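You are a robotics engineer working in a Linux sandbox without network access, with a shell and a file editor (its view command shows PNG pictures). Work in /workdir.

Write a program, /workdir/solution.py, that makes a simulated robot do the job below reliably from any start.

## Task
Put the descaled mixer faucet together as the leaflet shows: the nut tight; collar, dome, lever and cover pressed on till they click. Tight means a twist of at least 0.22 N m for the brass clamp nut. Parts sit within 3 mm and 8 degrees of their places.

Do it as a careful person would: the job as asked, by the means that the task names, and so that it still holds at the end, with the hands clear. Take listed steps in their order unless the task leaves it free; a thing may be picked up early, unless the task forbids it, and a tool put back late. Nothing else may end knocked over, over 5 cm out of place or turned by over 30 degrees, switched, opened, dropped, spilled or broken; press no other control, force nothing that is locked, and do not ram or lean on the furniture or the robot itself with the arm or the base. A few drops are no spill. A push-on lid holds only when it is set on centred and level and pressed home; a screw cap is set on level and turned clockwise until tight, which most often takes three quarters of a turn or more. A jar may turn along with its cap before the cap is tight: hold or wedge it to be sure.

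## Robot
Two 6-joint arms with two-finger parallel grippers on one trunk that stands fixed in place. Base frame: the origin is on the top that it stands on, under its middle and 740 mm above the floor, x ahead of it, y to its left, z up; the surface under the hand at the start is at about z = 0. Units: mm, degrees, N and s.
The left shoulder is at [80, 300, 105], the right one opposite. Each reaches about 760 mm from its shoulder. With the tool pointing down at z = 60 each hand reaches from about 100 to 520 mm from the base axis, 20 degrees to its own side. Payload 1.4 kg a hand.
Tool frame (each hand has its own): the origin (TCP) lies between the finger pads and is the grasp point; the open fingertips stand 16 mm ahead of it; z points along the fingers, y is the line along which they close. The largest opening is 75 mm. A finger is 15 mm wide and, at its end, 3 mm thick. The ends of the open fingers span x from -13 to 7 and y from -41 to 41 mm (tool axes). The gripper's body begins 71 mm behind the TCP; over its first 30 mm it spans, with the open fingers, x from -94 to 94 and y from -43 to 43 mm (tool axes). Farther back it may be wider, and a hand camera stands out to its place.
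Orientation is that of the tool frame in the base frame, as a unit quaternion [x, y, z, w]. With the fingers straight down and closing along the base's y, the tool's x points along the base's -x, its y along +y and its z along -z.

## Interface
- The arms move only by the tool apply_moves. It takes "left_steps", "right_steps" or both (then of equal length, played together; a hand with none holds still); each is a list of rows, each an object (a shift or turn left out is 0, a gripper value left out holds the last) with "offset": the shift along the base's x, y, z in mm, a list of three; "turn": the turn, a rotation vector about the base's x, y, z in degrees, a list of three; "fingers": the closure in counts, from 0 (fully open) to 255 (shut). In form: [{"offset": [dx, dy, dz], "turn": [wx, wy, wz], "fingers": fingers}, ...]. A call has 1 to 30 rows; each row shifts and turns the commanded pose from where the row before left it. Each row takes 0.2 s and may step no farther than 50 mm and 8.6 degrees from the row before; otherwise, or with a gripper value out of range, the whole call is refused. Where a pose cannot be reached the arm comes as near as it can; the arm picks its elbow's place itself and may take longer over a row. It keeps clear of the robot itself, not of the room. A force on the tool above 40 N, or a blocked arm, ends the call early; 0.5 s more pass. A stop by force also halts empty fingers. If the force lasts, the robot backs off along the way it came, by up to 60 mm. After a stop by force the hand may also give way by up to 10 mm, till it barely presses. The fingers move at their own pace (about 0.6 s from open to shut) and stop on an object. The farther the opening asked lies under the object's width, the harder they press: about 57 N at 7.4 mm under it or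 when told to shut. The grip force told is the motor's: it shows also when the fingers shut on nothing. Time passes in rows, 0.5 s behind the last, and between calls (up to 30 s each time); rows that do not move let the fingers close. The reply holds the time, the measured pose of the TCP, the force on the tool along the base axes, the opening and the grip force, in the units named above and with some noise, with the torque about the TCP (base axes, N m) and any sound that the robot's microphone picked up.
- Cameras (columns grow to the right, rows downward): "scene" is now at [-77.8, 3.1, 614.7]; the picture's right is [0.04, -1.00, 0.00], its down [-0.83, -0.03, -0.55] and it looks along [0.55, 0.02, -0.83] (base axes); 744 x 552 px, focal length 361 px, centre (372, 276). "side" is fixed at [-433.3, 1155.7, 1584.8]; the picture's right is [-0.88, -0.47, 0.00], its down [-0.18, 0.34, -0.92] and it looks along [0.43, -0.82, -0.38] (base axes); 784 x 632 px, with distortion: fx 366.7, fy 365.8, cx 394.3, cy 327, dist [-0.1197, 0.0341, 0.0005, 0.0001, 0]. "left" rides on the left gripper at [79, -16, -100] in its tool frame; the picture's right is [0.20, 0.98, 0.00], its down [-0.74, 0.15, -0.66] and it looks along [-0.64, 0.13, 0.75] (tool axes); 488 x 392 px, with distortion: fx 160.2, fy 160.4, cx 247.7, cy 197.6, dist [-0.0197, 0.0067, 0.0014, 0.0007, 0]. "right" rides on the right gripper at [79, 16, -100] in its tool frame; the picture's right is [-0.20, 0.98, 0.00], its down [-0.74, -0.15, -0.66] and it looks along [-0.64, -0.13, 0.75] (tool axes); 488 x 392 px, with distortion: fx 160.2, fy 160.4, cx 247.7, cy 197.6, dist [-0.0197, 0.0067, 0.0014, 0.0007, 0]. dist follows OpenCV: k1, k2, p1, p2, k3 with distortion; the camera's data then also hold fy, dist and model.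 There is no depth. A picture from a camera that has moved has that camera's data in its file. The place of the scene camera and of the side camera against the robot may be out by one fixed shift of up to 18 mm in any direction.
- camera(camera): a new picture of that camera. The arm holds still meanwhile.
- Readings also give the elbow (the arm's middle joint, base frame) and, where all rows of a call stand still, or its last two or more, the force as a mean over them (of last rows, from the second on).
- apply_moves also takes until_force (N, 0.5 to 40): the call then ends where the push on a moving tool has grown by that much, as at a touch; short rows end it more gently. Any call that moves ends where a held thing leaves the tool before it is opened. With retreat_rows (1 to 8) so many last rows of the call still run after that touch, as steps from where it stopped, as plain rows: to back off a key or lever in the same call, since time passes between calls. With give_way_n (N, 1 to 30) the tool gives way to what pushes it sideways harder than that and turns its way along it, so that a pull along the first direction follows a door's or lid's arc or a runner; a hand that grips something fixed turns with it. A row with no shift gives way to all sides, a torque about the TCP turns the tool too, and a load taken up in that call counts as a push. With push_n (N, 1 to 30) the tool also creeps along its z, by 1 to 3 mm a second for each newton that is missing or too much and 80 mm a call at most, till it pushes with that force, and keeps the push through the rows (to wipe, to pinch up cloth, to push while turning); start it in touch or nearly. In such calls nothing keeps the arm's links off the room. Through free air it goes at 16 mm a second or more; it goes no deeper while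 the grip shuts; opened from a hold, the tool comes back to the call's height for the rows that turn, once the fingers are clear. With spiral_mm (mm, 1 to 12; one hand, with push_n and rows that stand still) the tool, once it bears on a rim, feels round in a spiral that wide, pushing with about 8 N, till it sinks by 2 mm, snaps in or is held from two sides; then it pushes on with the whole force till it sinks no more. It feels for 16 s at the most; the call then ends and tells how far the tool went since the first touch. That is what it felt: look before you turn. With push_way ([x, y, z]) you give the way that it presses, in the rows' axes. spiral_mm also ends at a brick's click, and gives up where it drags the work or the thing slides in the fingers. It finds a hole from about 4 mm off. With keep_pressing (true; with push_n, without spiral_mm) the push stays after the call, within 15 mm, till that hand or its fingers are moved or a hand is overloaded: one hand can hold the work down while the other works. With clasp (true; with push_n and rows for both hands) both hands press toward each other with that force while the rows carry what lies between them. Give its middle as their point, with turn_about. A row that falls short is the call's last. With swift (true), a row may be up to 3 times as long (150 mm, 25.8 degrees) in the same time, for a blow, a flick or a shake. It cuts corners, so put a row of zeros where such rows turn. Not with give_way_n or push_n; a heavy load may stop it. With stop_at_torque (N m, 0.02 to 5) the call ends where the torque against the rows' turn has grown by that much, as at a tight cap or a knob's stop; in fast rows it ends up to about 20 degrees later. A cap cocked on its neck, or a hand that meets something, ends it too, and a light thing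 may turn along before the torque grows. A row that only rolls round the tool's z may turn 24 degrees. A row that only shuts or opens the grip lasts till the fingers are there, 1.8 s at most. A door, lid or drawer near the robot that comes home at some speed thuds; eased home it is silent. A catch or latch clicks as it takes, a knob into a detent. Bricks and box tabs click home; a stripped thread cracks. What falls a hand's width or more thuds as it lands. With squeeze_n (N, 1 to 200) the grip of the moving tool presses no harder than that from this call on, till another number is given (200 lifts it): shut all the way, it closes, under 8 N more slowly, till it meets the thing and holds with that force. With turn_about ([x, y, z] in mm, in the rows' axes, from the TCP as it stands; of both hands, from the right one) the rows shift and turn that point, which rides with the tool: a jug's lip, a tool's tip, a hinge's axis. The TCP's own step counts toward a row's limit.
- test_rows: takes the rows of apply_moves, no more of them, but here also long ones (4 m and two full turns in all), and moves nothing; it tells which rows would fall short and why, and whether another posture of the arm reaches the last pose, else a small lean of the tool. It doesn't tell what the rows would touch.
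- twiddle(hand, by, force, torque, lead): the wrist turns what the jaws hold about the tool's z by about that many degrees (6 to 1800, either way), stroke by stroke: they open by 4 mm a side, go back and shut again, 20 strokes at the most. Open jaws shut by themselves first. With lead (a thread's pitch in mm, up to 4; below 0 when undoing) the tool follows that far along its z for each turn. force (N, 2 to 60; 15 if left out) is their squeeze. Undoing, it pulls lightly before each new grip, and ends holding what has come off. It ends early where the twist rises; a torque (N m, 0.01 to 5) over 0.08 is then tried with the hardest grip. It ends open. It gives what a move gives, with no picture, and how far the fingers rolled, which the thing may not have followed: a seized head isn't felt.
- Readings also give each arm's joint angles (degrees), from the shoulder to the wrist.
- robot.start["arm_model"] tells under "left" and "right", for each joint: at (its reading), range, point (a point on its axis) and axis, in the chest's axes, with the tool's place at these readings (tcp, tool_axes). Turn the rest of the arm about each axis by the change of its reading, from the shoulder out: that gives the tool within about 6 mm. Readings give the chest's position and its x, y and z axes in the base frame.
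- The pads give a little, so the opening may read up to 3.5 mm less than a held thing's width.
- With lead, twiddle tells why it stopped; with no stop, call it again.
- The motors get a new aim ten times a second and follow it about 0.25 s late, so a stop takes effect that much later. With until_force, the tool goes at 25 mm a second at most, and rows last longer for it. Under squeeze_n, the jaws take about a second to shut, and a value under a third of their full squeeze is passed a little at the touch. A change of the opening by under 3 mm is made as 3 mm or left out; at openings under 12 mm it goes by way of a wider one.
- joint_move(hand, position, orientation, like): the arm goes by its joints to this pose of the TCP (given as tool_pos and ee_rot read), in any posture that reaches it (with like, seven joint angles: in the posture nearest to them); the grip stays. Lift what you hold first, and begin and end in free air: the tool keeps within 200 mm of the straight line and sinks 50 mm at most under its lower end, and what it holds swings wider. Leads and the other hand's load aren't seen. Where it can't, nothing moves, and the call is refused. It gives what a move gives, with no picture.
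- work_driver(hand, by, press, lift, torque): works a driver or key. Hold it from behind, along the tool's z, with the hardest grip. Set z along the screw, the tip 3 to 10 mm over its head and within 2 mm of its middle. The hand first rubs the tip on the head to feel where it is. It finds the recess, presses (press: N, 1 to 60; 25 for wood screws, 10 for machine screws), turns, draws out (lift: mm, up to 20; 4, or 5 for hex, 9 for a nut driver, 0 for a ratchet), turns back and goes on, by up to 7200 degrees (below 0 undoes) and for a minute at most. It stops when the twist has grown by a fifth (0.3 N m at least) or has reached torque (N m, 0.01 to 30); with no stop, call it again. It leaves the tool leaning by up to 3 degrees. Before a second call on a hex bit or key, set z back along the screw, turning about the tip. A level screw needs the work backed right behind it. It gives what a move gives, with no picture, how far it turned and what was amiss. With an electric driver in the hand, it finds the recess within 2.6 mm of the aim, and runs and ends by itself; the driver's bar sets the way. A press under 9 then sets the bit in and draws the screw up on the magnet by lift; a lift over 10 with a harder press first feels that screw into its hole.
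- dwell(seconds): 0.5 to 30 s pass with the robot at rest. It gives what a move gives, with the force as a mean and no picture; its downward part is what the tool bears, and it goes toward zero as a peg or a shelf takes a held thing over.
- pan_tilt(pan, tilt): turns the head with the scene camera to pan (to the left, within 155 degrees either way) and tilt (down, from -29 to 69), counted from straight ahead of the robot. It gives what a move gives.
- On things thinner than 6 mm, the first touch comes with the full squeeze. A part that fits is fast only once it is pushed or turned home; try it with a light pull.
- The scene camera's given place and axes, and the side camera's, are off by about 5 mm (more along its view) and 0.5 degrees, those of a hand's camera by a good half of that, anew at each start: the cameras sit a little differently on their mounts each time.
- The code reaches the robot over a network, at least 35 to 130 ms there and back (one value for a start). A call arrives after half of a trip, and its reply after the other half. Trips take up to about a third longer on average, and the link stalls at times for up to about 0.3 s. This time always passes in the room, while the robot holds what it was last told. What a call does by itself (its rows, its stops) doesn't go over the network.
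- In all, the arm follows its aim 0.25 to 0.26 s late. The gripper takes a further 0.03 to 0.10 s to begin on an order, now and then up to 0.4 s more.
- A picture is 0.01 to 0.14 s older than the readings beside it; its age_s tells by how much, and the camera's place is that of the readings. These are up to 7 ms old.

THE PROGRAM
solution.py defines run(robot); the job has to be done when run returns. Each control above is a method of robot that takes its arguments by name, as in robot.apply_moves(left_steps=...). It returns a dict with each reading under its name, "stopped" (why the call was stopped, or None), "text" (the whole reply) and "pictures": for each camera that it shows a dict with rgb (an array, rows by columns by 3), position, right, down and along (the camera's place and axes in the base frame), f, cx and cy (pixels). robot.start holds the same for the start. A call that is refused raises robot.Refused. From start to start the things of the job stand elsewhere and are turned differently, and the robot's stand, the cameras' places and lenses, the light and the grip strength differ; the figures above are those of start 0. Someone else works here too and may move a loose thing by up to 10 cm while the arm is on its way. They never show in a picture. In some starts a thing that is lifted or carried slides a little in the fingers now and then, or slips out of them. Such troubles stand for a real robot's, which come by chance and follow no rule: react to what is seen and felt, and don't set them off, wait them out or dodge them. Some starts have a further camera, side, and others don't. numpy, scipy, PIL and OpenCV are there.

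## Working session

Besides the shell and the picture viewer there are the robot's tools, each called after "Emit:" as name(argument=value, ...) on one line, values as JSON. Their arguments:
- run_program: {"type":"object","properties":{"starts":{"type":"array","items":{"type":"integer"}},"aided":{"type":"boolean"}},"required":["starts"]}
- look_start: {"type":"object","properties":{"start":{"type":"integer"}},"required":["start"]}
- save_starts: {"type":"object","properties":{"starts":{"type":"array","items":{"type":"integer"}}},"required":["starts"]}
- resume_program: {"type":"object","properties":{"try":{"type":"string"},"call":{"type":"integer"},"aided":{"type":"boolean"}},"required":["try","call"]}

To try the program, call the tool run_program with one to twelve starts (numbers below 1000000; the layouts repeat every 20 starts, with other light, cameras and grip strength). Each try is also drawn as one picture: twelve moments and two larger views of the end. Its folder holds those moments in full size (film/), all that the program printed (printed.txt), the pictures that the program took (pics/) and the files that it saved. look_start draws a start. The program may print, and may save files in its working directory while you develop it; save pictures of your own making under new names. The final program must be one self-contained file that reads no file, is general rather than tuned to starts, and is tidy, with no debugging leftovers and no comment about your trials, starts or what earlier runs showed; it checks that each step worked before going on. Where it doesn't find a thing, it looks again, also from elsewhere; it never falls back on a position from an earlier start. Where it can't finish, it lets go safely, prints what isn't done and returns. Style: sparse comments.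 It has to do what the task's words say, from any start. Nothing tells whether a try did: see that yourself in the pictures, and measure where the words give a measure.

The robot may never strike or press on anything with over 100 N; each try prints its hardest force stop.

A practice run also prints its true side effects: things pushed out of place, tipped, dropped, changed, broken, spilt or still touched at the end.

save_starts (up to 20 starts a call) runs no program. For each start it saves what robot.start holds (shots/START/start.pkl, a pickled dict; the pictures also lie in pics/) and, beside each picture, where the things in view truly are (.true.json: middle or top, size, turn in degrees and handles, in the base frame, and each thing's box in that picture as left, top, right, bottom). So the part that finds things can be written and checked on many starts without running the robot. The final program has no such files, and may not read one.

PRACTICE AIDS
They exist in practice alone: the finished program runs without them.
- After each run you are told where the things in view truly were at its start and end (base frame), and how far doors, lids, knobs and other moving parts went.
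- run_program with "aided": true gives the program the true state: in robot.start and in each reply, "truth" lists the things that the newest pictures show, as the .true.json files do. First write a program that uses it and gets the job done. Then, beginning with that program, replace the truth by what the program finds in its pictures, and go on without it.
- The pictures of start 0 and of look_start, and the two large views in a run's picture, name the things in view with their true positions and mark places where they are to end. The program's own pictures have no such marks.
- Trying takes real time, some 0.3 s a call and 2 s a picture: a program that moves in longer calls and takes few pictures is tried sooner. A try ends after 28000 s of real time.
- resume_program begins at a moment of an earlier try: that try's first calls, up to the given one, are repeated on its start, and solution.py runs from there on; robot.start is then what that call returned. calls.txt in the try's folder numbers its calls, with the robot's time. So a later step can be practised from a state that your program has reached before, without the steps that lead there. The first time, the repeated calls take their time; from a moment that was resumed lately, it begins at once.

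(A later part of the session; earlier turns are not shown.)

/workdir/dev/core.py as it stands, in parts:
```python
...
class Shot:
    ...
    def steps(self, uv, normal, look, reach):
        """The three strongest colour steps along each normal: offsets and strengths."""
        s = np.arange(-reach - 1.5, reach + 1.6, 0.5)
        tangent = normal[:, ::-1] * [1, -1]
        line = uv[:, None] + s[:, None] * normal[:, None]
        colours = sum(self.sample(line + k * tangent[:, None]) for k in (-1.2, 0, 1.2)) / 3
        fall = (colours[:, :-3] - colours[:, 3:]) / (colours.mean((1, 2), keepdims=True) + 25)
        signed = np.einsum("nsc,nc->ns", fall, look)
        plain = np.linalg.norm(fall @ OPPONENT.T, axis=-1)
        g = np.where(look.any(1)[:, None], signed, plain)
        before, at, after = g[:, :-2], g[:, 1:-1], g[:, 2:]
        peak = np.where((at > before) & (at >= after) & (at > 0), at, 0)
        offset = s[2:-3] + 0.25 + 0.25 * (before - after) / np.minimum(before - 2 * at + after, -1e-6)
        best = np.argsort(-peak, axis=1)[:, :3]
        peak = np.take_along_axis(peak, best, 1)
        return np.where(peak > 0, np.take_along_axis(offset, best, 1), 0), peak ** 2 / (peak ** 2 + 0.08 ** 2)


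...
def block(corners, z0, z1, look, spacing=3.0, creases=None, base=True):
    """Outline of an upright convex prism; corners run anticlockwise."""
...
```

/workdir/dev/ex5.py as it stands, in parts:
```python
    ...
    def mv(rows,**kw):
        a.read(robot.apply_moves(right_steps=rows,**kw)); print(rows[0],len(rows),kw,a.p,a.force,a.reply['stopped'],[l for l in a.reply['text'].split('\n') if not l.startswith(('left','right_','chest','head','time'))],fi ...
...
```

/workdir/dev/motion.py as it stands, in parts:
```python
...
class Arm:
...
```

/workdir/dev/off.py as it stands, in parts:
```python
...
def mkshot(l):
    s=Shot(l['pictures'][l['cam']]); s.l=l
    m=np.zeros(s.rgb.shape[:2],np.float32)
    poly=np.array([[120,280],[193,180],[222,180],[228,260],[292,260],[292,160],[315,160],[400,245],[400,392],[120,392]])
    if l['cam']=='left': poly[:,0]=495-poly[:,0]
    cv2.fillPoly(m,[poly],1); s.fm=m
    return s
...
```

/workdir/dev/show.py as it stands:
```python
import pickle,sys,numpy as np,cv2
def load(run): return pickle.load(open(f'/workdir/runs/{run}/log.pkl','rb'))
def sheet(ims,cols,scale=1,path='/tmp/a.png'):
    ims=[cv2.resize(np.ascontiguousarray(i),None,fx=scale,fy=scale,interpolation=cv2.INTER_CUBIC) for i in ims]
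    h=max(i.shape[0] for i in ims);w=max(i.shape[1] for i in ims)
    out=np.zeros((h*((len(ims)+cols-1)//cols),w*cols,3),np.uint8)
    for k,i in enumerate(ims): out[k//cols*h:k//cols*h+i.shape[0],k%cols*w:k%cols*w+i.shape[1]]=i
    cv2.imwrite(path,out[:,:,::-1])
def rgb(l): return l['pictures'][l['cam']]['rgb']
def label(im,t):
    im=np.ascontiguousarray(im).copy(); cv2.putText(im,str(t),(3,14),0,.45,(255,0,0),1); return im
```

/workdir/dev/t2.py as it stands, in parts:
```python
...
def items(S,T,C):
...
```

```bash
mkdir -p /workdir/src /workdir/old; cd /workdir; mv dev/{an3,base,kin,meas,ex1,ex2,ex3,ex4,ex5,t1,t3,t4,t5}.py old/; cd src
cat > a_geometry.py <<'E'
"""Assembles the mixer faucet with two arms, guided by the hand cameras.

One Kalman filter holds the poses of all parts and the errors of both arms. Each picture
updates it by fitting the outlines of the parts. Units: mm, degrees, N.
"""
import cv2
import numpy as np
from scipy.spatial import ConvexHull
from scipy.spatial.transform import Rotation

UP = np.array([0.0, 0.0, 1.0])


class Setback(Exception):
    """A step did not work out."""


# ---------------------------------------------------------------- geometry

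def unit(v):
    return v / np.maximum(np.linalg.norm(v, axis=-1, keepdims=True), 1e-9)


def rot(degrees):
    return cv2.Rodrigues(np.radians(np.asarray(degrees, float)))[0]


def rotvec(R):
    return np.degrees(Rotation.from_matrix(R).as_rotvec())


def frame(p=(0, 0, 0), R=np.eye(3)):
    T = np.eye(4)
    T[:3, :3], T[:3, 3] = R, p
    return T


def upright(x=0, y=0, z=0, yaw=0):
    return frame([x, y, z], rot([0, 0, yaw]))


def leaning(p, heading, lean):
    """Tool pose at p with the fingers down, leaning toward the heading."""
    return frame(p, rot([0, 0, heading]) @ rot([0, -lean, 0]) @ np.diag([-1.0, 1.0, -1.0]))


def nudge(x):
    return frame(x[:3], rot(x[3:6]))


def inverse(T):
    return frame(-T[:3, :3].T @ T[:3, 3], T[:3, :3].T)


def carry(T, points):
    return np.asarray(points, float) @ T[:3, :3].T + T[:3, 3]


def wrap(angle):
    return (angle + 180) % 360 - 180


def bearing(v):
    return np.degrees(np.arctan2(v[1], v[0]))


def tilt(T):
    return np.degrees(np.arccos(np.clip(T[2, 2], -1, 1)))


def apart(A, B):
    return np.linalg.norm(A[:3, 3] - B[:3, 3]), np.linalg.norm(rotvec(A[:3, :3] @ B[:3, :3].T))


E
cat > b_shapes.py <<'E'
# ---------------------------------------------------------------- shapes

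# Colour weights under which a thing is brighter than what lies around it.
ANY = (0, 0, 0)
PALE = (-0.2, 0, 1.0)
DARK = (-0.5, -0.5, 0)
GREY = (-0.8, 0, 1.0)
BLUE = (-0.6, 0, 0.6)
RED = (0.7, -0.9, -0.3)
BRASS = (0.5, 0, -1.3)
BRONZE = (0.7, -0.9, -0.9)
YELLOW = (-0.9, 1.9, -1.0)
ORANGE = (1.3, -1.9, 0)


def edge_set(points, tangents, outward, look):
    return np.hstack([np.broadcast_to(a, points.shape) for a in (points, tangents, outward, look)])


def segment(a, b, outward, look, spacing=2.5):
    a, b = np.asarray(a, float), np.asarray(b, float)
    count = max(1, round(np.linalg.norm(b - a) / spacing))
    return edge_set(a + (np.arange(count)[:, None] + 0.5) / count * (b - a), unit(b - a), outward, look)


class Outline:
    """A piece of a shape: the edges that it shows to an eye, and the points that it hides."""

    def edges(self, eye):
        return np.zeros((0, 12))

    def hides(self, eye, points):
        return np.zeros(len(points), bool)

    def holds(self, points, margin):
        return np.zeros(len(points), bool)


class Line(Outline):
    def __init__(self, a, b, outward, look, spacing=2.5):
        self.set = segment(a, b, outward, look, spacing)

    def edges(self, eye):
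        return self.set


class Rim(Outline):
    """A level circle. A negative radius marks the edge of a hole."""

    def __init__(self, r, z, look, arc="all", at=(0, 0)):
        a = np.linspace(0, 2 * np.pi, int(np.clip(2.2 * abs(r), 10, 56)), endpoint=False)
        self.r, self.arc, self.radial = abs(r), arc, np.stack([np.cos(a), np.sin(a), 0 * a], 1)
        self.set = edge_set(abs(r) * self.radial + [*at, z], np.cross(UP, self.radial), np.sign(r) * self.radial, look)

    def edges(self, eye):
        near = self.radial[:, :2] @ eye[:2] > self.r
        return self.set if self.arc == "all" else self.set[near == (self.arc == "near")]


class Tube(Outline):
    """An upright tube that may taper to r_top; with a look, its two flanks count as edges."""

    def __init__(self, bore, r, z0, z1, look=None, r_top=None):
        self.bore, self.r, self.z0, self.z1, self.look, self.r_top = bore, r, z0, z1, look, r_top or r

    def edges(self, eye):
        slope = (self.r_top - self.r) / (self.z1 - self.z0)
        cosine = (self.r + slope * (eye[2] - self.z0)) / max(np.linalg.norm(eye[:2]), 1e-6)
        if self.look is None or abs(cosine) >= 1:
            return super().edges(eye)
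        angles = np.arctan2(eye[1], eye[0]) + np.arccos(cosine) * np.array([1, -1])
        radials = np.stack([np.cos(angles), np.sin(angles), 0 * angles], 1)
        return np.vstack([segment(self.r * e + self.z0 * UP, self.r_top * e + self.z1 * UP, e, self.look) for e in radials])

    def hides(self, eye, points):
        d = points - eye
        levels = (np.array([[self.z0 + 0.3], [self.z1 - 0.3]]) - eye[2]) / (d[:, 2] + 1e-9)
        first, last = np.maximum(levels.min(0), 0), np.minimum(levels.max(0), 1)
        slope = (self.r_top - self.r) / (self.z1 - self.z0)
        t = first + np.linspace(0, 1, 9)[:, None] * (last - first)
        nearest = np.clip(-(d[:, :2] @ eye[:2]) / ((d[:, :2] ** 2).sum(1) + 1e-9), first, np.maximum(first, last))
        along = eye + np.vstack([t, nearest])[..., None] * d
        r = np.hypot(along[..., 0], along[..., 1])
        within = (r < self.r + slope * (along[..., 2] - self.z0) - 0.3).any(0)
        return (first < last) & within & (r.max(0) > self.bore + 0.3 * np.sign(self.bore))

    def holds(self, points, margin):
        level = (points[:, 2] > self.z0 - margin) & (points[:, 2] < self.z1 + margin)
        return level & (np.hypot(points[:, 0], points[:, 1]) < max(self.r, self.r_top) + margin)


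class Hull(Outline):
    """A convex solid; with a look, its silhouette above the level floor counts as edges."""

    def __init__(self, corners, look=None, spacing=2.5, floor=-np.inf, swell=-0.3):
        hull = ConvexHull(corners)
        self.corners, self.planes, self.swell, self.sets = hull.points, hull.equations, swell, []
        for face, others in enumerate(hull.neighbors):
            for k, other in enumerate(others):
                a, b = hull.points[np.delete(hull.simplices[face], k)]
                normals = self.planes[[face, other], :3]
                if look is not None and face < other and normals[0] @ normals[1] < 0.9999 and max(a[2], b[2]) > floor:
                    self.sets.append((face, other, segment(a, b, unit(normals.sum(0)), look, spacing)))

    def edges(self, eye):
        seen = self.planes @ [*eye, 1] > 0
        return np.vstack([super().edges(eye)] + [edges for a, b, edges in self.sets if seen[a] != seen[b]])

    def hides(self, eye, points):
        height = self.planes @ [*eye, 1] - self.swell
        rate = (points - eye) @ self.planes[:, :3].T + 1e-12
        t = -height / rate
        return np.where(rate < 0, t, 0).max(1).clip(0) < np.where(rate > 0, t, 1).min(1).clip(max=1)

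    def holds(self, points, margin):
        return (points @ self.planes[:, :3].T + self.planes[:, 3] < margin).all(1)


def box(x0, x1, y0, y1, z0, z1):
    return [(x, y, z) for x in (x0, x1) for y in (y0, y1) for z in (z0, z1)]


def rounded(width, depth, radius, z0, z1):
    a = np.radians(np.arange(4)[:, None] * 90 + [0, 30, 60, 90])
    centres = np.array([[1, 1], [-1, 1], [-1, -1], [1, -1]]) * [width / 2 - radius, depth / 2 - radius]
    outline = (centres[:, None] + radius * np.stack([np.cos(a), np.sin(a)], -1)).reshape(-1, 2)
    return [(x, y, z) for x, y in outline for z in (z0, z1)]


def annulus(bore, r, height, look):
    return [Rim(r, height, look, "far"), Rim(r, 0, look, "near"), Rim(-bore, height, look, "near"),
            Rim(-bore, 0, look, "far"), Tube(bore, r, 0, height, look)]


E
cat > d_seeing.py <<'E'
# ---------------------------------------------------------------- seeing

OPPONENT = np.array([[0.33, 0.33, 0.33], [0.7, 0, -0.7], [-0.6, 1.2, -0.6]])


class Thing:
    """A frame that hangs on a parent frame; six filter states tell how it may be off."""

    def __init__(self, world, name, shape=(), parent=None, T=np.eye(4), spread=(0, 0)):
        self.world, self.name, self.shape, self.parent, self.T = world, name, list(shape), parent, T
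        self.states = world.enrol(self)
        self.present = True
        self.doubt(spread)

    def pose(self):
        return self.T if self.parent is None else self.parent.pose() @ self.T

    def own_twists(self):
        T = self.pose()
        turn = np.radians(T[:3, :3])
        return np.block([[T[:3, :3], np.cross(T[:3, 3], turn.T).T], [np.zeros((3, 3)), turn]])

    def twists(self):
        """How each state moves this frame: shift at the origin and turn, in the base axes."""
        twists = np.zeros((6, len(self.world.cov))) if self.parent is None else self.parent.twists()
        twists[:, self.states] = self.own_twists()
        return twists

    def correct(self, step):
        self.T = self.T @ nudge(step)

    def doubt(self, spread):
        spread = np.repeat(spread, 6 // len(spread))
        self.world.cov[self.states, self.states] += np.diag(np.square(spread))

    def put(self, parent, pose, spread):
        self.parent, self.T, self.present = parent, pose if parent is None else inverse(parent.pose()) @ pose, True
        self.world.cov[self.states], self.world.cov[:, self.states] = 0, 0
        self.doubt(spread)

    def edges(self, eye):
        return np.vstack([piece.edges(eye) for piece in self.shape] + [np.zeros((0, 12))])

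    def holds(self, points, margin):
        local = carry(inverse(self.pose()), points)
        return any(piece.holds(local, margin).any() for piece in self.shape)


class Shot:
    def __init__(self, picture, camera):
        self.camera, self.rgb = camera, picture["rgb"]
        self.image = cv2.GaussianBlur(self.rgb.astype(np.float32), (0, 0), 0.6)
        self.f = np.array([picture["f"], picture.get("fy", picture["f"])])
        self.centre = np.array([picture["cx"], picture["cy"]]) - 0.5
        self.dist = np.array(picture.get("dist", [0] * 5), float)

    def project(self, points, pose=None):
        C = carry(inverse(self.camera.pose() if pose is None else pose), points)
        depth = np.maximum(C[..., 2], 1e-3)
        a, b = C[..., 0] / depth, C[..., 1] / depth
        k1, k2, p1, p2 = self.dist[:4]
        r2 = np.minimum(a * a + b * b, 6.0)
        radial = 1 + r2 * (k1 + k2 * r2)
        u = a * radial + 2 * p1 * a * b + p2 * (r2 + 2 * a * a)
        v = b * radial + 2 * p2 * a * b + p1 * (r2 + 2 * b * b)
        return np.stack([u, v], -1) * self.f + self.centre

    def shows(self, uv, margin=3):
        return ((uv > margin) & (uv < np.array(self.image.shape[1::-1]) - 1 - margin)).all(-1)

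    def sample(self, uv, image=None):
        image = self.image if image is None else image
        flat = np.clip(uv, -9, 9999).astype(np.float32).reshape(len(uv), -1, 2)
        colours = cv2.remap(image, flat, None, cv2.INTER_LINEAR, borderMode=cv2.BORDER_REPLICATE)
        return colours.reshape(uv.shape[:-1] + image.shape[2:])

    def trace(self, thing, blockers):
        """The visible edges of a thing: points, pixels, outward normals in the picture, looks."""
        T, camera = thing.pose(), self.camera.pose()
        edges = thing.edges(carry(inverse(T), camera[:3, 3]))
        points = carry(T, edges[:, :3])
        keep = self.shows(self.project(points, camera))
        for other, pose in blockers:
            eye, local = carry(pose, camera[:3, 3]), carry(pose, points)
            for piece in other.shape if keep.any() else ():
                keep[keep] = ~piece.hides(eye, local[keep])
        edges, points = edges[keep], points[keep]
        uv = self.project(points, camera)
        along, outward = (self.project(points + 0.3 * edges[:, k:k + 3] @ T[:3, :3].T, camera) - uv for k in (3, 6))
        normal = unit(along)[:, ::-1] * [1, -1]
        return points, uv, normal * np.where((outward * normal).sum(1) < 0, -1, 1)[:, None], edges[:, 9:]

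    def steps(self, uv, normal, look, reach):
        """The three strongest colour steps along each normal: offsets and weights."""
        s = np.arange(-reach - 1.5, reach + 1.6, 0.5)
        tangent = normal[:, ::-1] * [1, -1]
        line = uv[:, None] + s[:, None] * normal[:, None]
        colours = sum(self.sample(line + k * tangent[:, None]) for k in (-1.2, 0, 1.2)) / 3
        fall = (colours[:, :-3] - colours[:, 3:]) / (colours.mean((1, 2), keepdims=True) + 25)
        g = np.where(look.any(1)[:, None], np.einsum("nsc,nc->ns", fall, look), np.linalg.norm(fall @ OPPONENT.T, axis=-1))
        before, at, after = g[:, :-2], g[:, 1:-1], g[:, 2:]
        peak = np.where((at > before) & (at >= after) & (at > 0), at, 0)
        offset = s[2:-3] + 0.25 + 0.25 * (before - after) / np.minimum(before - 2 * at + after, -1e-6)
        best = np.argsort(-peak, axis=1)[:, :3]
        peak = np.take_along_axis(peak, best, 1)
        return np.where(peak > 0, np.take_along_axis(offset, best, 1), 0), peak ** 2 / (peak ** 2 + 0.08 ** 2)


class World:
    def __init__(self):
        self.things, self.cov = [], np.zeros((0, 0))

    def enrol(self, thing):
        self.things.append(thing)
        self.cov = np.pad(self.cov, (0, 6))
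        return slice(len(self.cov) - 6, len(self.cov))

    def save(self):
        return self.cov.copy(), [(thing.parent, thing.T, thing.present) for thing in self.things]

    def restore(self, saved):
        self.cov = saved[0].copy()
        for thing, state in zip(self.things, saved[1]):
            thing.parent, thing.T, thing.present = state

    def blockers(self, shot):
        return [(t, inverse(t.pose())) for t in self.things if t.present and t.shape and t is not shot.camera]

    def measure(self, shots, things, reach):
        """Per thing in view: how the states move its edges, and where colour steps lie beside them."""
        for shot in shots:
            blockers, camera, sway = self.blockers(shot), shot.camera.pose(), shot.camera.twists()
            for thing in things:
                points, uv, normal, look = shot.trace(thing, blockers)
                if len(points) >= 6:
                    pull = ((shot.project(points[:, None] + 0.1 * np.eye(3), camera) - uv[:, None]) * normal[:, None]).sum(2) / 0.1
                    rows = np.hstack([pull, np.cross(points, pull)]) @ (thing.twists() - sway)
                    yield (thing, rows, *shot.steps(uv, normal, look, reach))

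    def fit(self, shots, things, reaches=(6, 4, 2.5, 2)):
        """Updates the filter. Gives, for each thing seen, the share of its outline that was met."""
        n, moved = len(self.cov), np.zeros(len(self.cov))
        for reach in reaches:
            found = list(self.measure(shots, things, reach))
            if not found:
                return {}
            owner = np.concatenate([np.full(len(f[1]), k) for k, f in enumerate(found)])
            rows, offsets, weights = (np.vstack([f[k] for f in found]) for k in (1, 2, 3))
            # One more state for each outline takes up how blur swells or shrinks it.
            rows = np.hstack([rows, np.eye(len(found))[owner]])
            prior = np.pad(self.cov, (0, len(found))) + np.diag(np.r_[np.zeros(n), np.full(len(found), 0.25 ** 2)])
            past, step = np.pad(moved, (0, len(found))), np.zeros(n + len(found))
            for width in np.geomspace(0.7 * reach, max(0.45, 0.2 * reach), 6):
                share = weights * np.exp(-0.5 * ((offsets - (rows @ step)[:, None]) / width) ** 2)
                share /= (share.sum(1, keepdims=True) + 0.15) * max(width, 1.0) ** 2
                information = rows.T @ (rows * share.sum(1, keepdims=True))
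                posterior = np.linalg.solve(np.eye(len(prior)) + prior @ information, prior)
                step = posterior @ (rows.T @ (share * offsets).sum(1) + information @ past) - past
            moved += step[:n]
            for thing in self.things:
                if step[thing.states].any():
                    thing.correct(step[thing.states])
        self.cov = (posterior[:n, :n] + posterior[:n, :n].T) / 2
        met = (weights * np.exp(-0.5 * ((offsets - (rows @ step)[:, None]) / 0.7) ** 2)).max(1)
        mine = {thing: np.isin(owner, [k for k, f in enumerate(found) if f[0] is thing]) for thing, *_ in found}
        return {thing: met[chosen].mean() for thing, chosen in mine.items()}


E
cd ../dev; cat > /tmp/m.py <<'E'
from off import *
class Fake: pass
for run in ['006_start15','006_start0','006_start10']:
    d=load(run); rb=Fake(); rb.start=d['start']
    for side in('right','left'):
        a=Arm(rb,side); Ms=[inverse(frame(l['p'],l['R']))@mkshot(l).read for l in d['log'] if l['cam']==side]
        M0=inverse(frame(a.p,a.R))@Shot(d['start']['pictures'][side]).read
        v=np.array([np.r_[M[:3,3],rotvec(M[:3,:3])] for M in Ms]); print(side,v.mean(0),v.std(0),np.r_[M0[:3,3],rotvec(M0[:3,:3])]-v.mean(0))
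print({k:(v if k not in('pictures','truth','arm_model','text') else '') for k,v in d['start'].items()}); print(d['log'][0]['pictures']['right'].keys())
E
PYTHONPATH=. python /tmp/m.py
```

```text
Traceback (most recent call last):
  File "/tmp/m.py", line 1, in <module>
    from off import *
  File "/workdir/dev/off.py", line 1, in <module>
    exec(open('/workdir/dev/motion.py').read()+open('/workdir/dev/core.py').read())
    ~~~~^^^^^^^^^^^^^^^^^^^^^^^^^^^^^^^^^^^^^^^^^^^^^^^^^^^^^^^^^^^^^^^^^^^^^^^^^^^
  File "<string>", line 2, in <module>
ModuleNotFoundError: No module named 'cv2'
```

```bash
cd /workdir/dev; cp /tmp/m.py m.py; python m.py; rm m.py
```

```text
right [  78.38   16.09 -100.6   -29.43  -36.29   96.79] [0.07 0.27 0.15 0.08 0.07 0.04] [ 0.05 -0.    0.06 -0.05 -0.1   0.05]
left [  77.72  -16.04 -100.24  -34.35  -28.03   74.65] [0.08 0.21 0.17 0.04 0.05 0.04] [ 0.02 -0.86 -0.73  0.03  0.04 -0.03]
right [  78.66   16.57 -100.69  -29.52  -36.22   96.84] [0.14 0.11 0.12 0.05 0.03 0.03] [ 0.05 -0.12  0.08  0.03 -0.03  0.08]
left [  78.61  -16.94 -100.71  -34.36  -27.92   74.75] [0.14 0.28 0.12 0.04 0.06 0.04] [ 0.68 -0.2  -0.24 -0.06  0.12 -0.06]
right [  78.64   16.16 -100.61  -29.62  -36.28   96.87] [0.15 0.18 0.12 0.06 0.05 0.05] [ 0.06 -0.21  0.27 -0.01 -0.    0.03]
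left [  77.84  -16.76 -100.3   -34.44  -27.97   74.78] [0.18 0.21 0.19 0.06 0.05 0.04] [ 0.46  0.11 -0.38 -0.   -0.02  0.  ]
{'stopped': None, 'text': '', 'time': 0.0, 'left_tool_pos': [398.9, 291.5, 114.8], 'left_ee_rot': [-0.003, 1.0, -0.01, 0.0], 'left_ft_force': [-0.3, -0.5, -0.2], 'left_moment': [-0.02, 0.0, 0.0], 'left_opening': 75.0, 'left_grasp_force': 0.1, 'left_joint angles': [0.7, 24.9, 0.0, 76.5, 78.6, 88.8, 1.0], 'left_elbow': [191.0, 298.0, 344.7], 'right_tool_pos': [399.4, -292.4, 122.1], 'right_ee_rot': [0.003, 1.0, 0.011, -0.004], 'right_ft_force': [0.1, 0.5, 0.0], 'right_moment': [0.06, -0.01, -0.04], 'right_opening': 75.0, 'right_grasp_force': 0.1, 'right_joint angles': [0.5, 25.5, 0.0, 74.0, 80.9, 88.7, 0.9], 'right_elbow': [194.0, -298.9, 343.0], 'chest position': [-0.1, 0.2, 105.0], 'chest axes': [[1.0, 0.0, 0.0], [0.0, 1.0, 0.0], [0.0, 0.0, 1.0]], 'truth': '', 'pictures': '', 'arm_model': ''}
dict_keys(['position', 'right', 'down', 'along', 'f', 'cx', 'cy', 'fy', 'dist', 'model', 'age_s', 'rgb'])
```

```bash
cd /workdir/src
cat > c_parts.py <<'E'
# ---------------------------------------------------------------- the faucet
# Each part's frame lies at the middle of its foot, with x toward its slot, rib, nozzle or handle.

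def body_shape():
    slot = [Line((r, s * 4.5, 127), (r, s * 4.5, 157), (0, -s, 0), (0.6, 0.4, 0)) for s in (1, -1) for r in [20]]
    return slot + [Hull(box(-70, 70, -100, 100, 35, 52.2), GREY, 7, floor=40), Tube(0, 27.9, 52, 76.2),
                   Rim(27.9, 76.2, ANY), Tube(0, 20.5, 76.2, 125, BRASS), Tube(18, 20.5, 125, 158, BRASS),
                   Rim(20.3, 158.7, BRASS, "far"), Rim(-18, 158.8, ANY)]


def cartridge_shape():
    return [Tube(0, 17.5, 0, 5), Tube(0, 17.5, 5, 40, BLUE), Rim(17.5, 5, BLUE, "near"), Rim(17.5, 0, PALE, "near"),
            Rim(17.3, 39.8, BLUE, "far"), Tube(0, 12.5, 40, 53, BLUE), Rim(12.3, 52.8, BLUE, "far"),
            Hull(box(-4.5, 4.5, -4.5, 4.5, 53, 73), (0.4, 0.4, 0), floor=54), Hull(box(17, 20.4, -3.5, 3.5, 6, 40), RED)]


def nut_shape():
    return [Tube(13.5, 24, 0, 19, BRONZE), Rim(24, 0, BRONZE, "near"), Rim(23.8, 19, BRONZE, "far"),
            Tube(13.5, 17, 19, 28), Rim(-13.5, 28, ANY)]


def collar_shape():
    return [Tube(21.5, 27.5, 0, 12, ANY), Rim(27.3, 11.8, ANY), Rim(-21.7, 11.8, ANY), Rim(27.5, 0, ANY, "near"),
            Rim(-21.5, 0, ANY, "far")]


def dome_shape():
    return [Tube(18, 27.5, 0, 20, ANY), Tube(17, 27.5, 20, 34, ANY, 20), Rim(20, 34, ANY, "far"), Rim(-17, 34, ANY),
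            Rim(27.5, 20, ANY, "near"), Rim(27.5, 0, ANY, "near")]


def spout_shape():
    return [Tube(21.5, 26.5, 0, 34, ANY), Rim(26.3, 33.8, ANY), Rim(-21.7, 33.8, ANY), Rim(26.5, 0, ANY, "near"),
            Hull(box(24, 30, -10, 10, 10, 30) + box(130, 140, -10, 10, 51, 71)), Hull(box(140, 167, -11, 11, 30, 68))]


def lever_shape():
    return [Tube(0, 19, 0, 21, ANY), Tube(0, 19, 21, 26, ANY, 16), Rim(16, 26, ANY), Rim(19, 0, ANY, "near"),
            Tube(0, 3.5, 26, 32, DARK), Hull(box(15, 85, -9, 9, 18, 26), ANY)]


def cover_shape():
    return [Tube(0, 11, 0, 11, DARK), Rim(10.7, 10.7, DARK, "far"), Rim(11, 0, DARK, "near")]


def tray_shape(look):
    return [Hull(rounded(270, 240, 18, 10.9, 11), look, 9, swell=-1)]


FINGER = [(16, -6, 2, 2), (-8, -14, 7, 6), (-55, -33, 16, 27), (-71, -33, 16, 20)]


def finger(sections, y, **options):
    return Hull([(x, y + np.sign(y) * d, z) for z, x0, x1, depth in sections for x in (x0, x1) for d in (0, depth)], **options)


E
cat > e_arm.py <<'E'
# ---------------------------------------------------------------- moving

JOINTS = [0, 1, 3, 4, 5, 6]
STIFFNESS = np.radians([80, 80, 80, 10, 10, 10])


class Linkage(Thing):
    """An arm's six joints; its states are the errors of their readings."""

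    def __init__(self, world, model, chest):
        self.rest, self.range = np.array(model["at"])[JOINTS], np.array(model["range"])[JOINTS]
        self.points, self.axes = np.array(model["point"])[JOINTS] + chest, unit(np.array(model["axis"])[JOINTS])
        self.end = frame(np.array(model["tcp"]) + chest, Rotation.from_matrix(np.array(model["tool_axes"]).T).as_matrix())
        self.q = self.rest
        root = Thing(world, "root", spread=(2, 2, 0.7, 0.1, 0.1, 0.1))
        super().__init__(world, "joints", parent=root, T=np.zeros(6), spread=(1.5, 0.9, 0.7, 2.8, 2.5, 2))

    def forward(self, q):
        """The tool's pose, and the tool's shift and turn for a degree of each joint."""
        T, axes, points = np.eye(4), [], []
        for axis, point, angle in zip(self.axes, self.points, q - self.rest):
            axes.append(T[:3, :3] @ axis)
            points.append(carry(T, point))
            turn = rot(axis * angle)
            T = T @ frame(point - turn @ point, turn)
        T = T @ self.end
        return T, np.vstack([np.radians(np.cross(axes, T[:3, 3] - np.array(points))).T, np.array(axes).T])

    def solve(self, T, q):
        for _ in range(30):
            at, jacobian = self.forward(q)
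            miss = np.r_[T[:3, 3] - at[:3, 3], rotvec(T[:3, :3] @ at[:3, :3].T)]
            if abs(miss).max() < 0.005:
                return q
            step = np.linalg.solve(jacobian.T @ jacobian + 1e-4 * np.eye(6), jacobian.T @ miss)
            q = q + step / max(1.0, abs(step).max() / 20)
        return None

    def margin(self, q):
        return -np.inf if q is None else np.minimum(q - self.range[:, 0], self.range[:, 1] - q).min()

    def pose(self):
        return self.parent.pose() @ self.forward(self.q + self.T)[0]

    def own_twists(self):
        T, jacobian = self.forward(self.q + self.T)
        turn = np.radians(jacobian[3:])
        return np.vstack([jacobian[:3] + np.cross(T[:3, 3], turn.T).T, turn])

    def correct(self, step):
        self.T = self.T + step


class Arm:
    WOBBLE = np.array([0.7, 0.7, 0.7, 0.22, 0.22, 0.22])

    def __init__(self, robot, world, side):
        self.robot, self.world, self.side = robot, world, side
        self.links = Linkage(world, robot.start["arm_model"][side], np.array(robot.start["chest position"]))
        self.tool = Thing(world, "tool", parent=self.links, spread=self.WOBBLE)
        self.tips = Thing(world, "fingertips", parent=self.tool)
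        self.read(robot.start)
        view = robot.start["pictures"][side]
        axes = Rotation.from_matrix(np.array([view["right"], view["down"], view["along"]]).T).as_matrix()
        self.camera = Thing(world, "camera", [Hull(box(-16, 16, -16, 16, -28, 2))], self.tool,
                            inverse(self.links.pose()) @ frame(view["position"], axes), (2.2, 0.3))
        self.command, self.way, self.seen_from = self.links.q, np.zeros(6), self.links.pose()
        # Per joint: the bias and the half width of its dead band.
        self.play = np.c_[np.zeros(6), [0.5, 1.3, 1.15, 1.2, 0.75, 0.7]]
        self.play_cov = np.tile(np.diag([0.3, 0.05]), (6, 1, 1))

    def read(self, reply):
        self.reply = reply
        told = {name: np.array(reply[f"{self.side}_{name}"])
                for name in ("tool_pos", "ee_rot", "joint angles", "opening", "ft_force", "moment")}
        pose = frame(told["tool_pos"], Rotation.from_quat(told["ee_rot"]).as_matrix())
        q = self.links.solve(pose, told["joint angles"][JOINTS])
        self.links.q = told["joint angles"][JOINTS] if q is None else q
        self.opening, self.force, self.moment = float(told["opening"]), told["ft_force"], told["moment"]
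        ys = max(self.opening, 0.1) / 2 * np.array([1, -1])
        self.tool.shape = [finger(FINGER, y, swell=1.5) for y in ys] + [Hull(box(-35, 30, -50, 50, -160, -68))]

    def shoot(self):
        """A picture. What the joints' errors don't explain fades as the arm moves on."""
        distance, angle = apart(self.links.pose(), self.seen_from)
        kept, states = 0.97 * np.exp(-distance / 150 - angle / 40), self.tool.states
        self.tool.T = nudge(kept * np.r_[self.tool.T[:3, 3], rotvec(self.tool.T[:3, :3])])
        self.world.cov[states] *= kept
        self.world.cov[:, states] *= kept
        self.tool.doubt(self.WOBBLE * np.sqrt(1 - kept ** 2))
        self.seen_from = self.links.pose()
        return Shot(self.robot.camera(camera=self.side)["pictures"][self.side], self.camera)

    def joints_for(self, pose, near=None):
        """The readings at which the tool truly has this pose, or None."""
        near = self.links.q if near is None else near
        q = self.links.solve(inverse(self.links.parent.pose()) @ pose @ inverse(self.tool.T), near + self.links.T)
        return None if q is None else q - self.links.T


E
cd ../dev; cat > lab.py <<'E'
import glob,pickle,json,time,os
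for f in sorted(glob.glob('/workdir/src/[a-y]_*.py')): exec(compile(open(f).read(),f,'exec'))
from show import *
np.set_printoptions(precision=2,suppress=True,linewidth=200)
class Fake:
    def __init__(s,start): s.start=start
    def camera(s,camera): return {'pictures':{camera:s.pic}}
def truth_pose(t):
    n=t['name']; T=upright(t['centre'][0],t['centre'][1],t['foot_top_z'][0],t['yaw']-90)
    return T@upright({'swivel spout':-70.5,'mixer lever':-33,'blue mixer cartridge':-1.5}.get(n,0))
def shape_of(n):
    return {'faucet body':body_shape,'white glide ring':lambda:annulus(21.75,26.5,5,PALE),'black seal ring':lambda:annulus(21.75,26.5,5,DARK),'swivel spout':spout_shape,'blue mixer cartridge':cartridge_shape,'chrome collar':collar_shape,'brass clamp nut':nut_shape,'chrome dome':dome_shape,'mixer lever':lever_shape,'grey screw cover':cover_shape,'orange tray':lambda:tray_shape(ORANGE),'yellow tray':lambda:tray_shape(YELLOW)}[n]()
def overlay(shot,things,sc=3,box=None,gamma=.75):
    w=shot.camera.world; B=w.blockers(shot); im=(255*(shot.rgb/255.)**gamma).astype(np.uint8)
    im=cv2.resize(im,None,fx=sc,fy=sc,interpolation=cv2.INTER_CUBIC)
    for t in things:
        for u in (shot.trace(t,B)[1]+.5)*sc-.5: cv2.circle(im,(int(round(u[0])),int(round(u[1]))),1,(255,0,255),-1)
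    if box is not None:
        x,y=[int(np.clip(c*sc-box[2]*sc/2,0,m-box[2]*sc)) for c,m in zip(box[:2],im.shape[1::-1])]; im=im[y:y+box[2]*sc,x:x+box[2]*sc]
    return im[::-1,::-1]
E
cat > t6.py <<'E'
from lab import *
from scipy.optimize import least_squares
# average silhouette of the fingertips over all saved starts
S=[]
for k in range(20):
    st=pickle.load(open(f'/workdir/shots/{k}/start.pkl','rb'))
    for side in('left','right'):
        w=World(); rb=Fake(st); a=Arm(rb,w,side); a.tool.shape=[]; S.append((w,a,Shot(st['pictures'][side],a.camera),w.save()))
x=np.array([16,-6,2,2,-13,6,5.5])
def tips(x): return [finger([tuple(x[:4]),(-4,*x[4:])],y,look=DARK,spacing=1.2,floor=-3) for y in(37.5,-37.5)]
for it in range(4):
    A=[];b=[];mv=[];Q=[]
    for w,a,s,sv in S:
        w.restore(sv); a.tips.shape=tips(x); q=w.fit([s],[a.tips],(6,3,2)); Q.append(q[a.tips])
        mv.append(a.camera.T[:3,3]-sv[1][-1][1][:3,3]); Cf=a.camera.pose(); P,uv,n,lk=s.trace(a.tips,w.blockers(s)); off,wt=s.steps(uv,n,lk,2)
        w.restore(sv); un=s.project(P)
        # target = measured edge under the nominal camera
        L=carry(inverse(a.tool.pose()),P); A.append((a,s,uv+n*off[:,:1],n,wt[:,0],Cf))
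    print(x,np.mean(Q),np.min(Q),'mean shift L,R',np.mean(mv[::2],0),np.mean(mv[1::2],0),'sd',np.std(mv,0))
    def res(y):
        out=[]; sh=tips(y)
        for k,(a,s,tg,n,wt,Cf) in enumerate(A):
            T=a.tool.pose(); C=Cf.copy(); C[:3,3]-=T[:3,:3]@np.mean(mv[k%2::2],0)
            E=np.vstack([p.edges(carry(inverse(T),C[:3,3])) for p in sh]); P=carry(T,E[:,:3]); u=s.project(P,C); t=unit(s.project(P+.3*E[:,3:6]@T[:3,:3].T,C)-u)
            j=np.linalg.norm(tg[:,None]-u,axis=2).argmin(1); d=tg-u[j]; out.append(wt*(d[:,0]*t[j,1]-d[:,1]*t[j,0])*np.sign((t[j,::-1]*[1,-1]*n).sum(1)))
        return np.r_[np.concatenate(out),(y-[16,-6,2,2,-13,6,5.5])*[3,1,1,1,1,1,1]]
    x=least_squares(res,x,loss='soft_l1',f_scale=.4,diff_step=1e-2,max_nfev=6).x
ims=[]
for w,a,s,sv in S[:8]:
    a.tips.shape=tips(x); w.restore(sv); w.fit([s],[a.tips],(6,3,2)); ims.append(overlay(s,[a.tips],4,(246,190,130))[140:420])
sheet(ims,4)
E
time python t6.py
```

```text
[ 16.   -6.    2.    2.  -13.    6.    5.5] 0.508695273862581 0.23582709448237374 mean shift L,R [-0.68  0.11 -0.57] [-1.59  0.19 -0.88] sd [2.23 1.54 2.  ]
[ 15.53  -5.32   4.49   2.91 -19.48   6.5    5.19] 0.8151959224258221 0.5914606385440291 mean shift L,R [-0.05  0.38  0.33] [-0.82  0.09  0.55] sd [2.53 1.58 2.06]
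[ 14.55  -5.23   5.54   2.82 -21.03   6.04   5.89] 0.8595430837983781 0.6586768205750678 mean shift L,R [ 0.3   0.29 -0.07] [-0.54  0.19  0.43] sd [2.54 1.58 2.06]
[ 14.48  -5.15   5.68   2.76 -20.86   6.16   5.84] 0.8597731948127935 0.6593622529241902 mean shift L,R [ 0.38  0.3  -0.1 ] [-0.45  0.18  0.41] sd [2.54 1.58 2.06]
real	0m6.228s
user	0m7.165s
sys	0m0.397s
```

View /tmp/a.png

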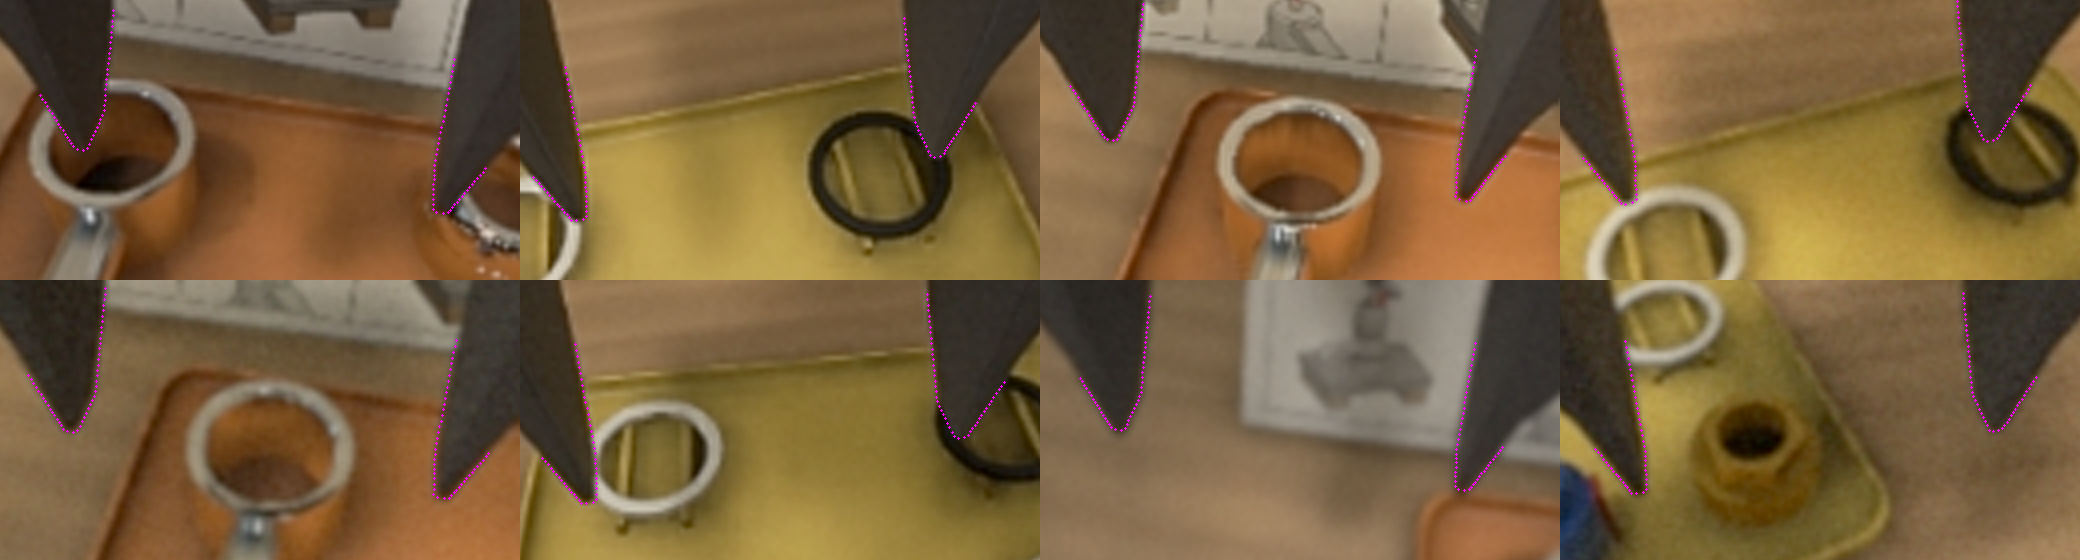

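```bash
cd /workdir/src; python - <<'E'
s=open('c_parts.py').read()
s=s.replace("FINGER = [(16, -6, 2, 2), (-8, -14, 7, 6), (-55, -33, 16, 27), (-71, -33, 16, 20)]","""# Cross-sections in the tool frame: z, x from, x to, thickness.
FINGERTIP = [(14.5, -5.15, 5.7, 2.8), (-4, -20.9, 6.2, 5.85)]
FINGER = [(15.5, -4.5, 5.7, 2.5), (-4, -21, 6.2, 6), (-52, -60, 10, 25), (-71, -72, 12, 20)]""")
open('c_parts.py','w').write(s)
s=open('e_arm.py').read()
s=s.replace("Hull(box(-35, 30, -50, 50, -160, -68))","Hull(box(-85, 10, -50, 50, -160, -68))")
s=s.replace("""self.tips = Thing(world, "fingertips", parent=self.tool)\n""","")
s=s.replace("                self.read(robot.start)","        self.read(robot.start)")
s=s.replace("    def read(self, reply):",'''    def find_fingertips(self, shot):
        """Tells the camera's place on its mount from where it sees the open fingers."""
        whole, ys = self.tool.shape, self.opening / 2 * np.array([1, -1])
        self.tool.shape = [finger(FINGERTIP, y, look=DARK, spacing=1.2, floor=-3) for y in ys]
        before = self.world.save()
        met = self.world.fit([shot], [self.tool], (8, 5, 3, 2)).get(self.tool, 0)
        self.tool.shape = whole
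        if met < 0.6:
            self.world.restore(before)
        return met >= 0.6

    def read(self, reply):''')
open('e_arm.py','w').write(s)
E
cd ../dev; cat > t7.py <<'E'
from lab import *
d=load('004_start0'); L=d['log']; st=d['start']; w=World(); rb=Fake(st)
A={s:Arm(rb,w,s) for s in('left','right')}
A['right'].links.T=np.array([-1.24,.13,-.21,2.2,-2.41,-.09]);A['left'].links.T=np.array([.09,-.8,.25,-.9,-.08,-2.44])
for s,a in A.items(): print(a.find_fingertips(Shot(st['pictures'][s],a.camera)))
TH=[Thing(w,t['name'],shape_of(t['name']),None,truth_pose(t),(.7,.7,.2,.05,.05,.7)) for t in st['truth'] if 'leaflet' not in t['name']]
N={t.name:t for t in TH}; M={s:a.camera.T.copy() for s,a in A.items()}
w0=World(); M0={s:Arm(rb,w0,s).camera.T for s in A}
shots=[]
def setq(i):
    l=L[i];a=A[l['cam']];p=l['pictures'][l['cam']]
    a.links.q=a.links.solve(frame(p['position'],Rotation.from_matrix(np.array([p['right'],p['down'],p['along']]).T).as_matrix())@inverse(M0[l['cam']]),a.links.rest); rb.pic=p
    for o in A.values(): o.tool.present=o.camera.present=o is a
    return a
import sys
show={int(x.split(':')[0]):x.split(':')[1] for x in sys.argv[1:]}; ims={}
for i in [1,4,7,0,2,3,5,6,8,9,10,11,12,13,14,15,16,21,18,26,17,19,20,22,23,24,25,27,28,29,30]:
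    a=setq(i); s=a.shoot()
    if i==9: N['blue mixer cartridge'].present=False
    q=w.fit([s],[t for t in TH if t.present],(12,8,5,3,2) if i in(1,21) else (5,3,2,2))
    if i in show:
        for key in show[i].split(','):
            t=[t for t in TH if key in t.name][0]; c=s.project(carry(t.pose(),[0,0,{'body':110,'cart':35}.get(key,15)]) if key not in('spout','lever') else carry(t.pose(),[35,0,20]))
            ims[i,key]=label(overlay(s,[t for t in TH if t.present],4,(*c,150)),f'{i} {q.get(t,0):.2f}')
sheet([ims[i,k] for i in show for k in show[i].split(',')],3)
for t in TH: print(t.name,t.pose()[:3,3],end='; ')
E
time python t7.py 0:cart 3:cart,nut 4:nut 8:collar 7:collar 15:body 16:body 30:body
```

```text
True
True
faucet body [335.02  10.74  -0.1 ]; white glide ring [ 445.41 -200.33   12.58]; black seal ring [ 439.05 -340.05   11.41]; swivel spout [441.61 345.09   4.55]; black seal ring [ 360.63 -197.03   11.7 ]; white glide ring [ 354.82 -336.39   11.98]; blue mixer cartridge [ 266.57 -267.51    4.2 ]; chrome collar [ 274.48 -193.32    4.14]; brass clamp nut [ 267.07 -342.55    4.14]; chrome dome [450.65 209.61   3.62]; mixer lever [341.5  254.69   3.87]; grey screw cover [278.14 191.95   4.15]; orange tray [362.46 279.29  -0.35]; yellow tray [ 357.19 -266.89    0.12]; 
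real	0m4.868s
user	0m9.200s
sys	0m0.080s
```

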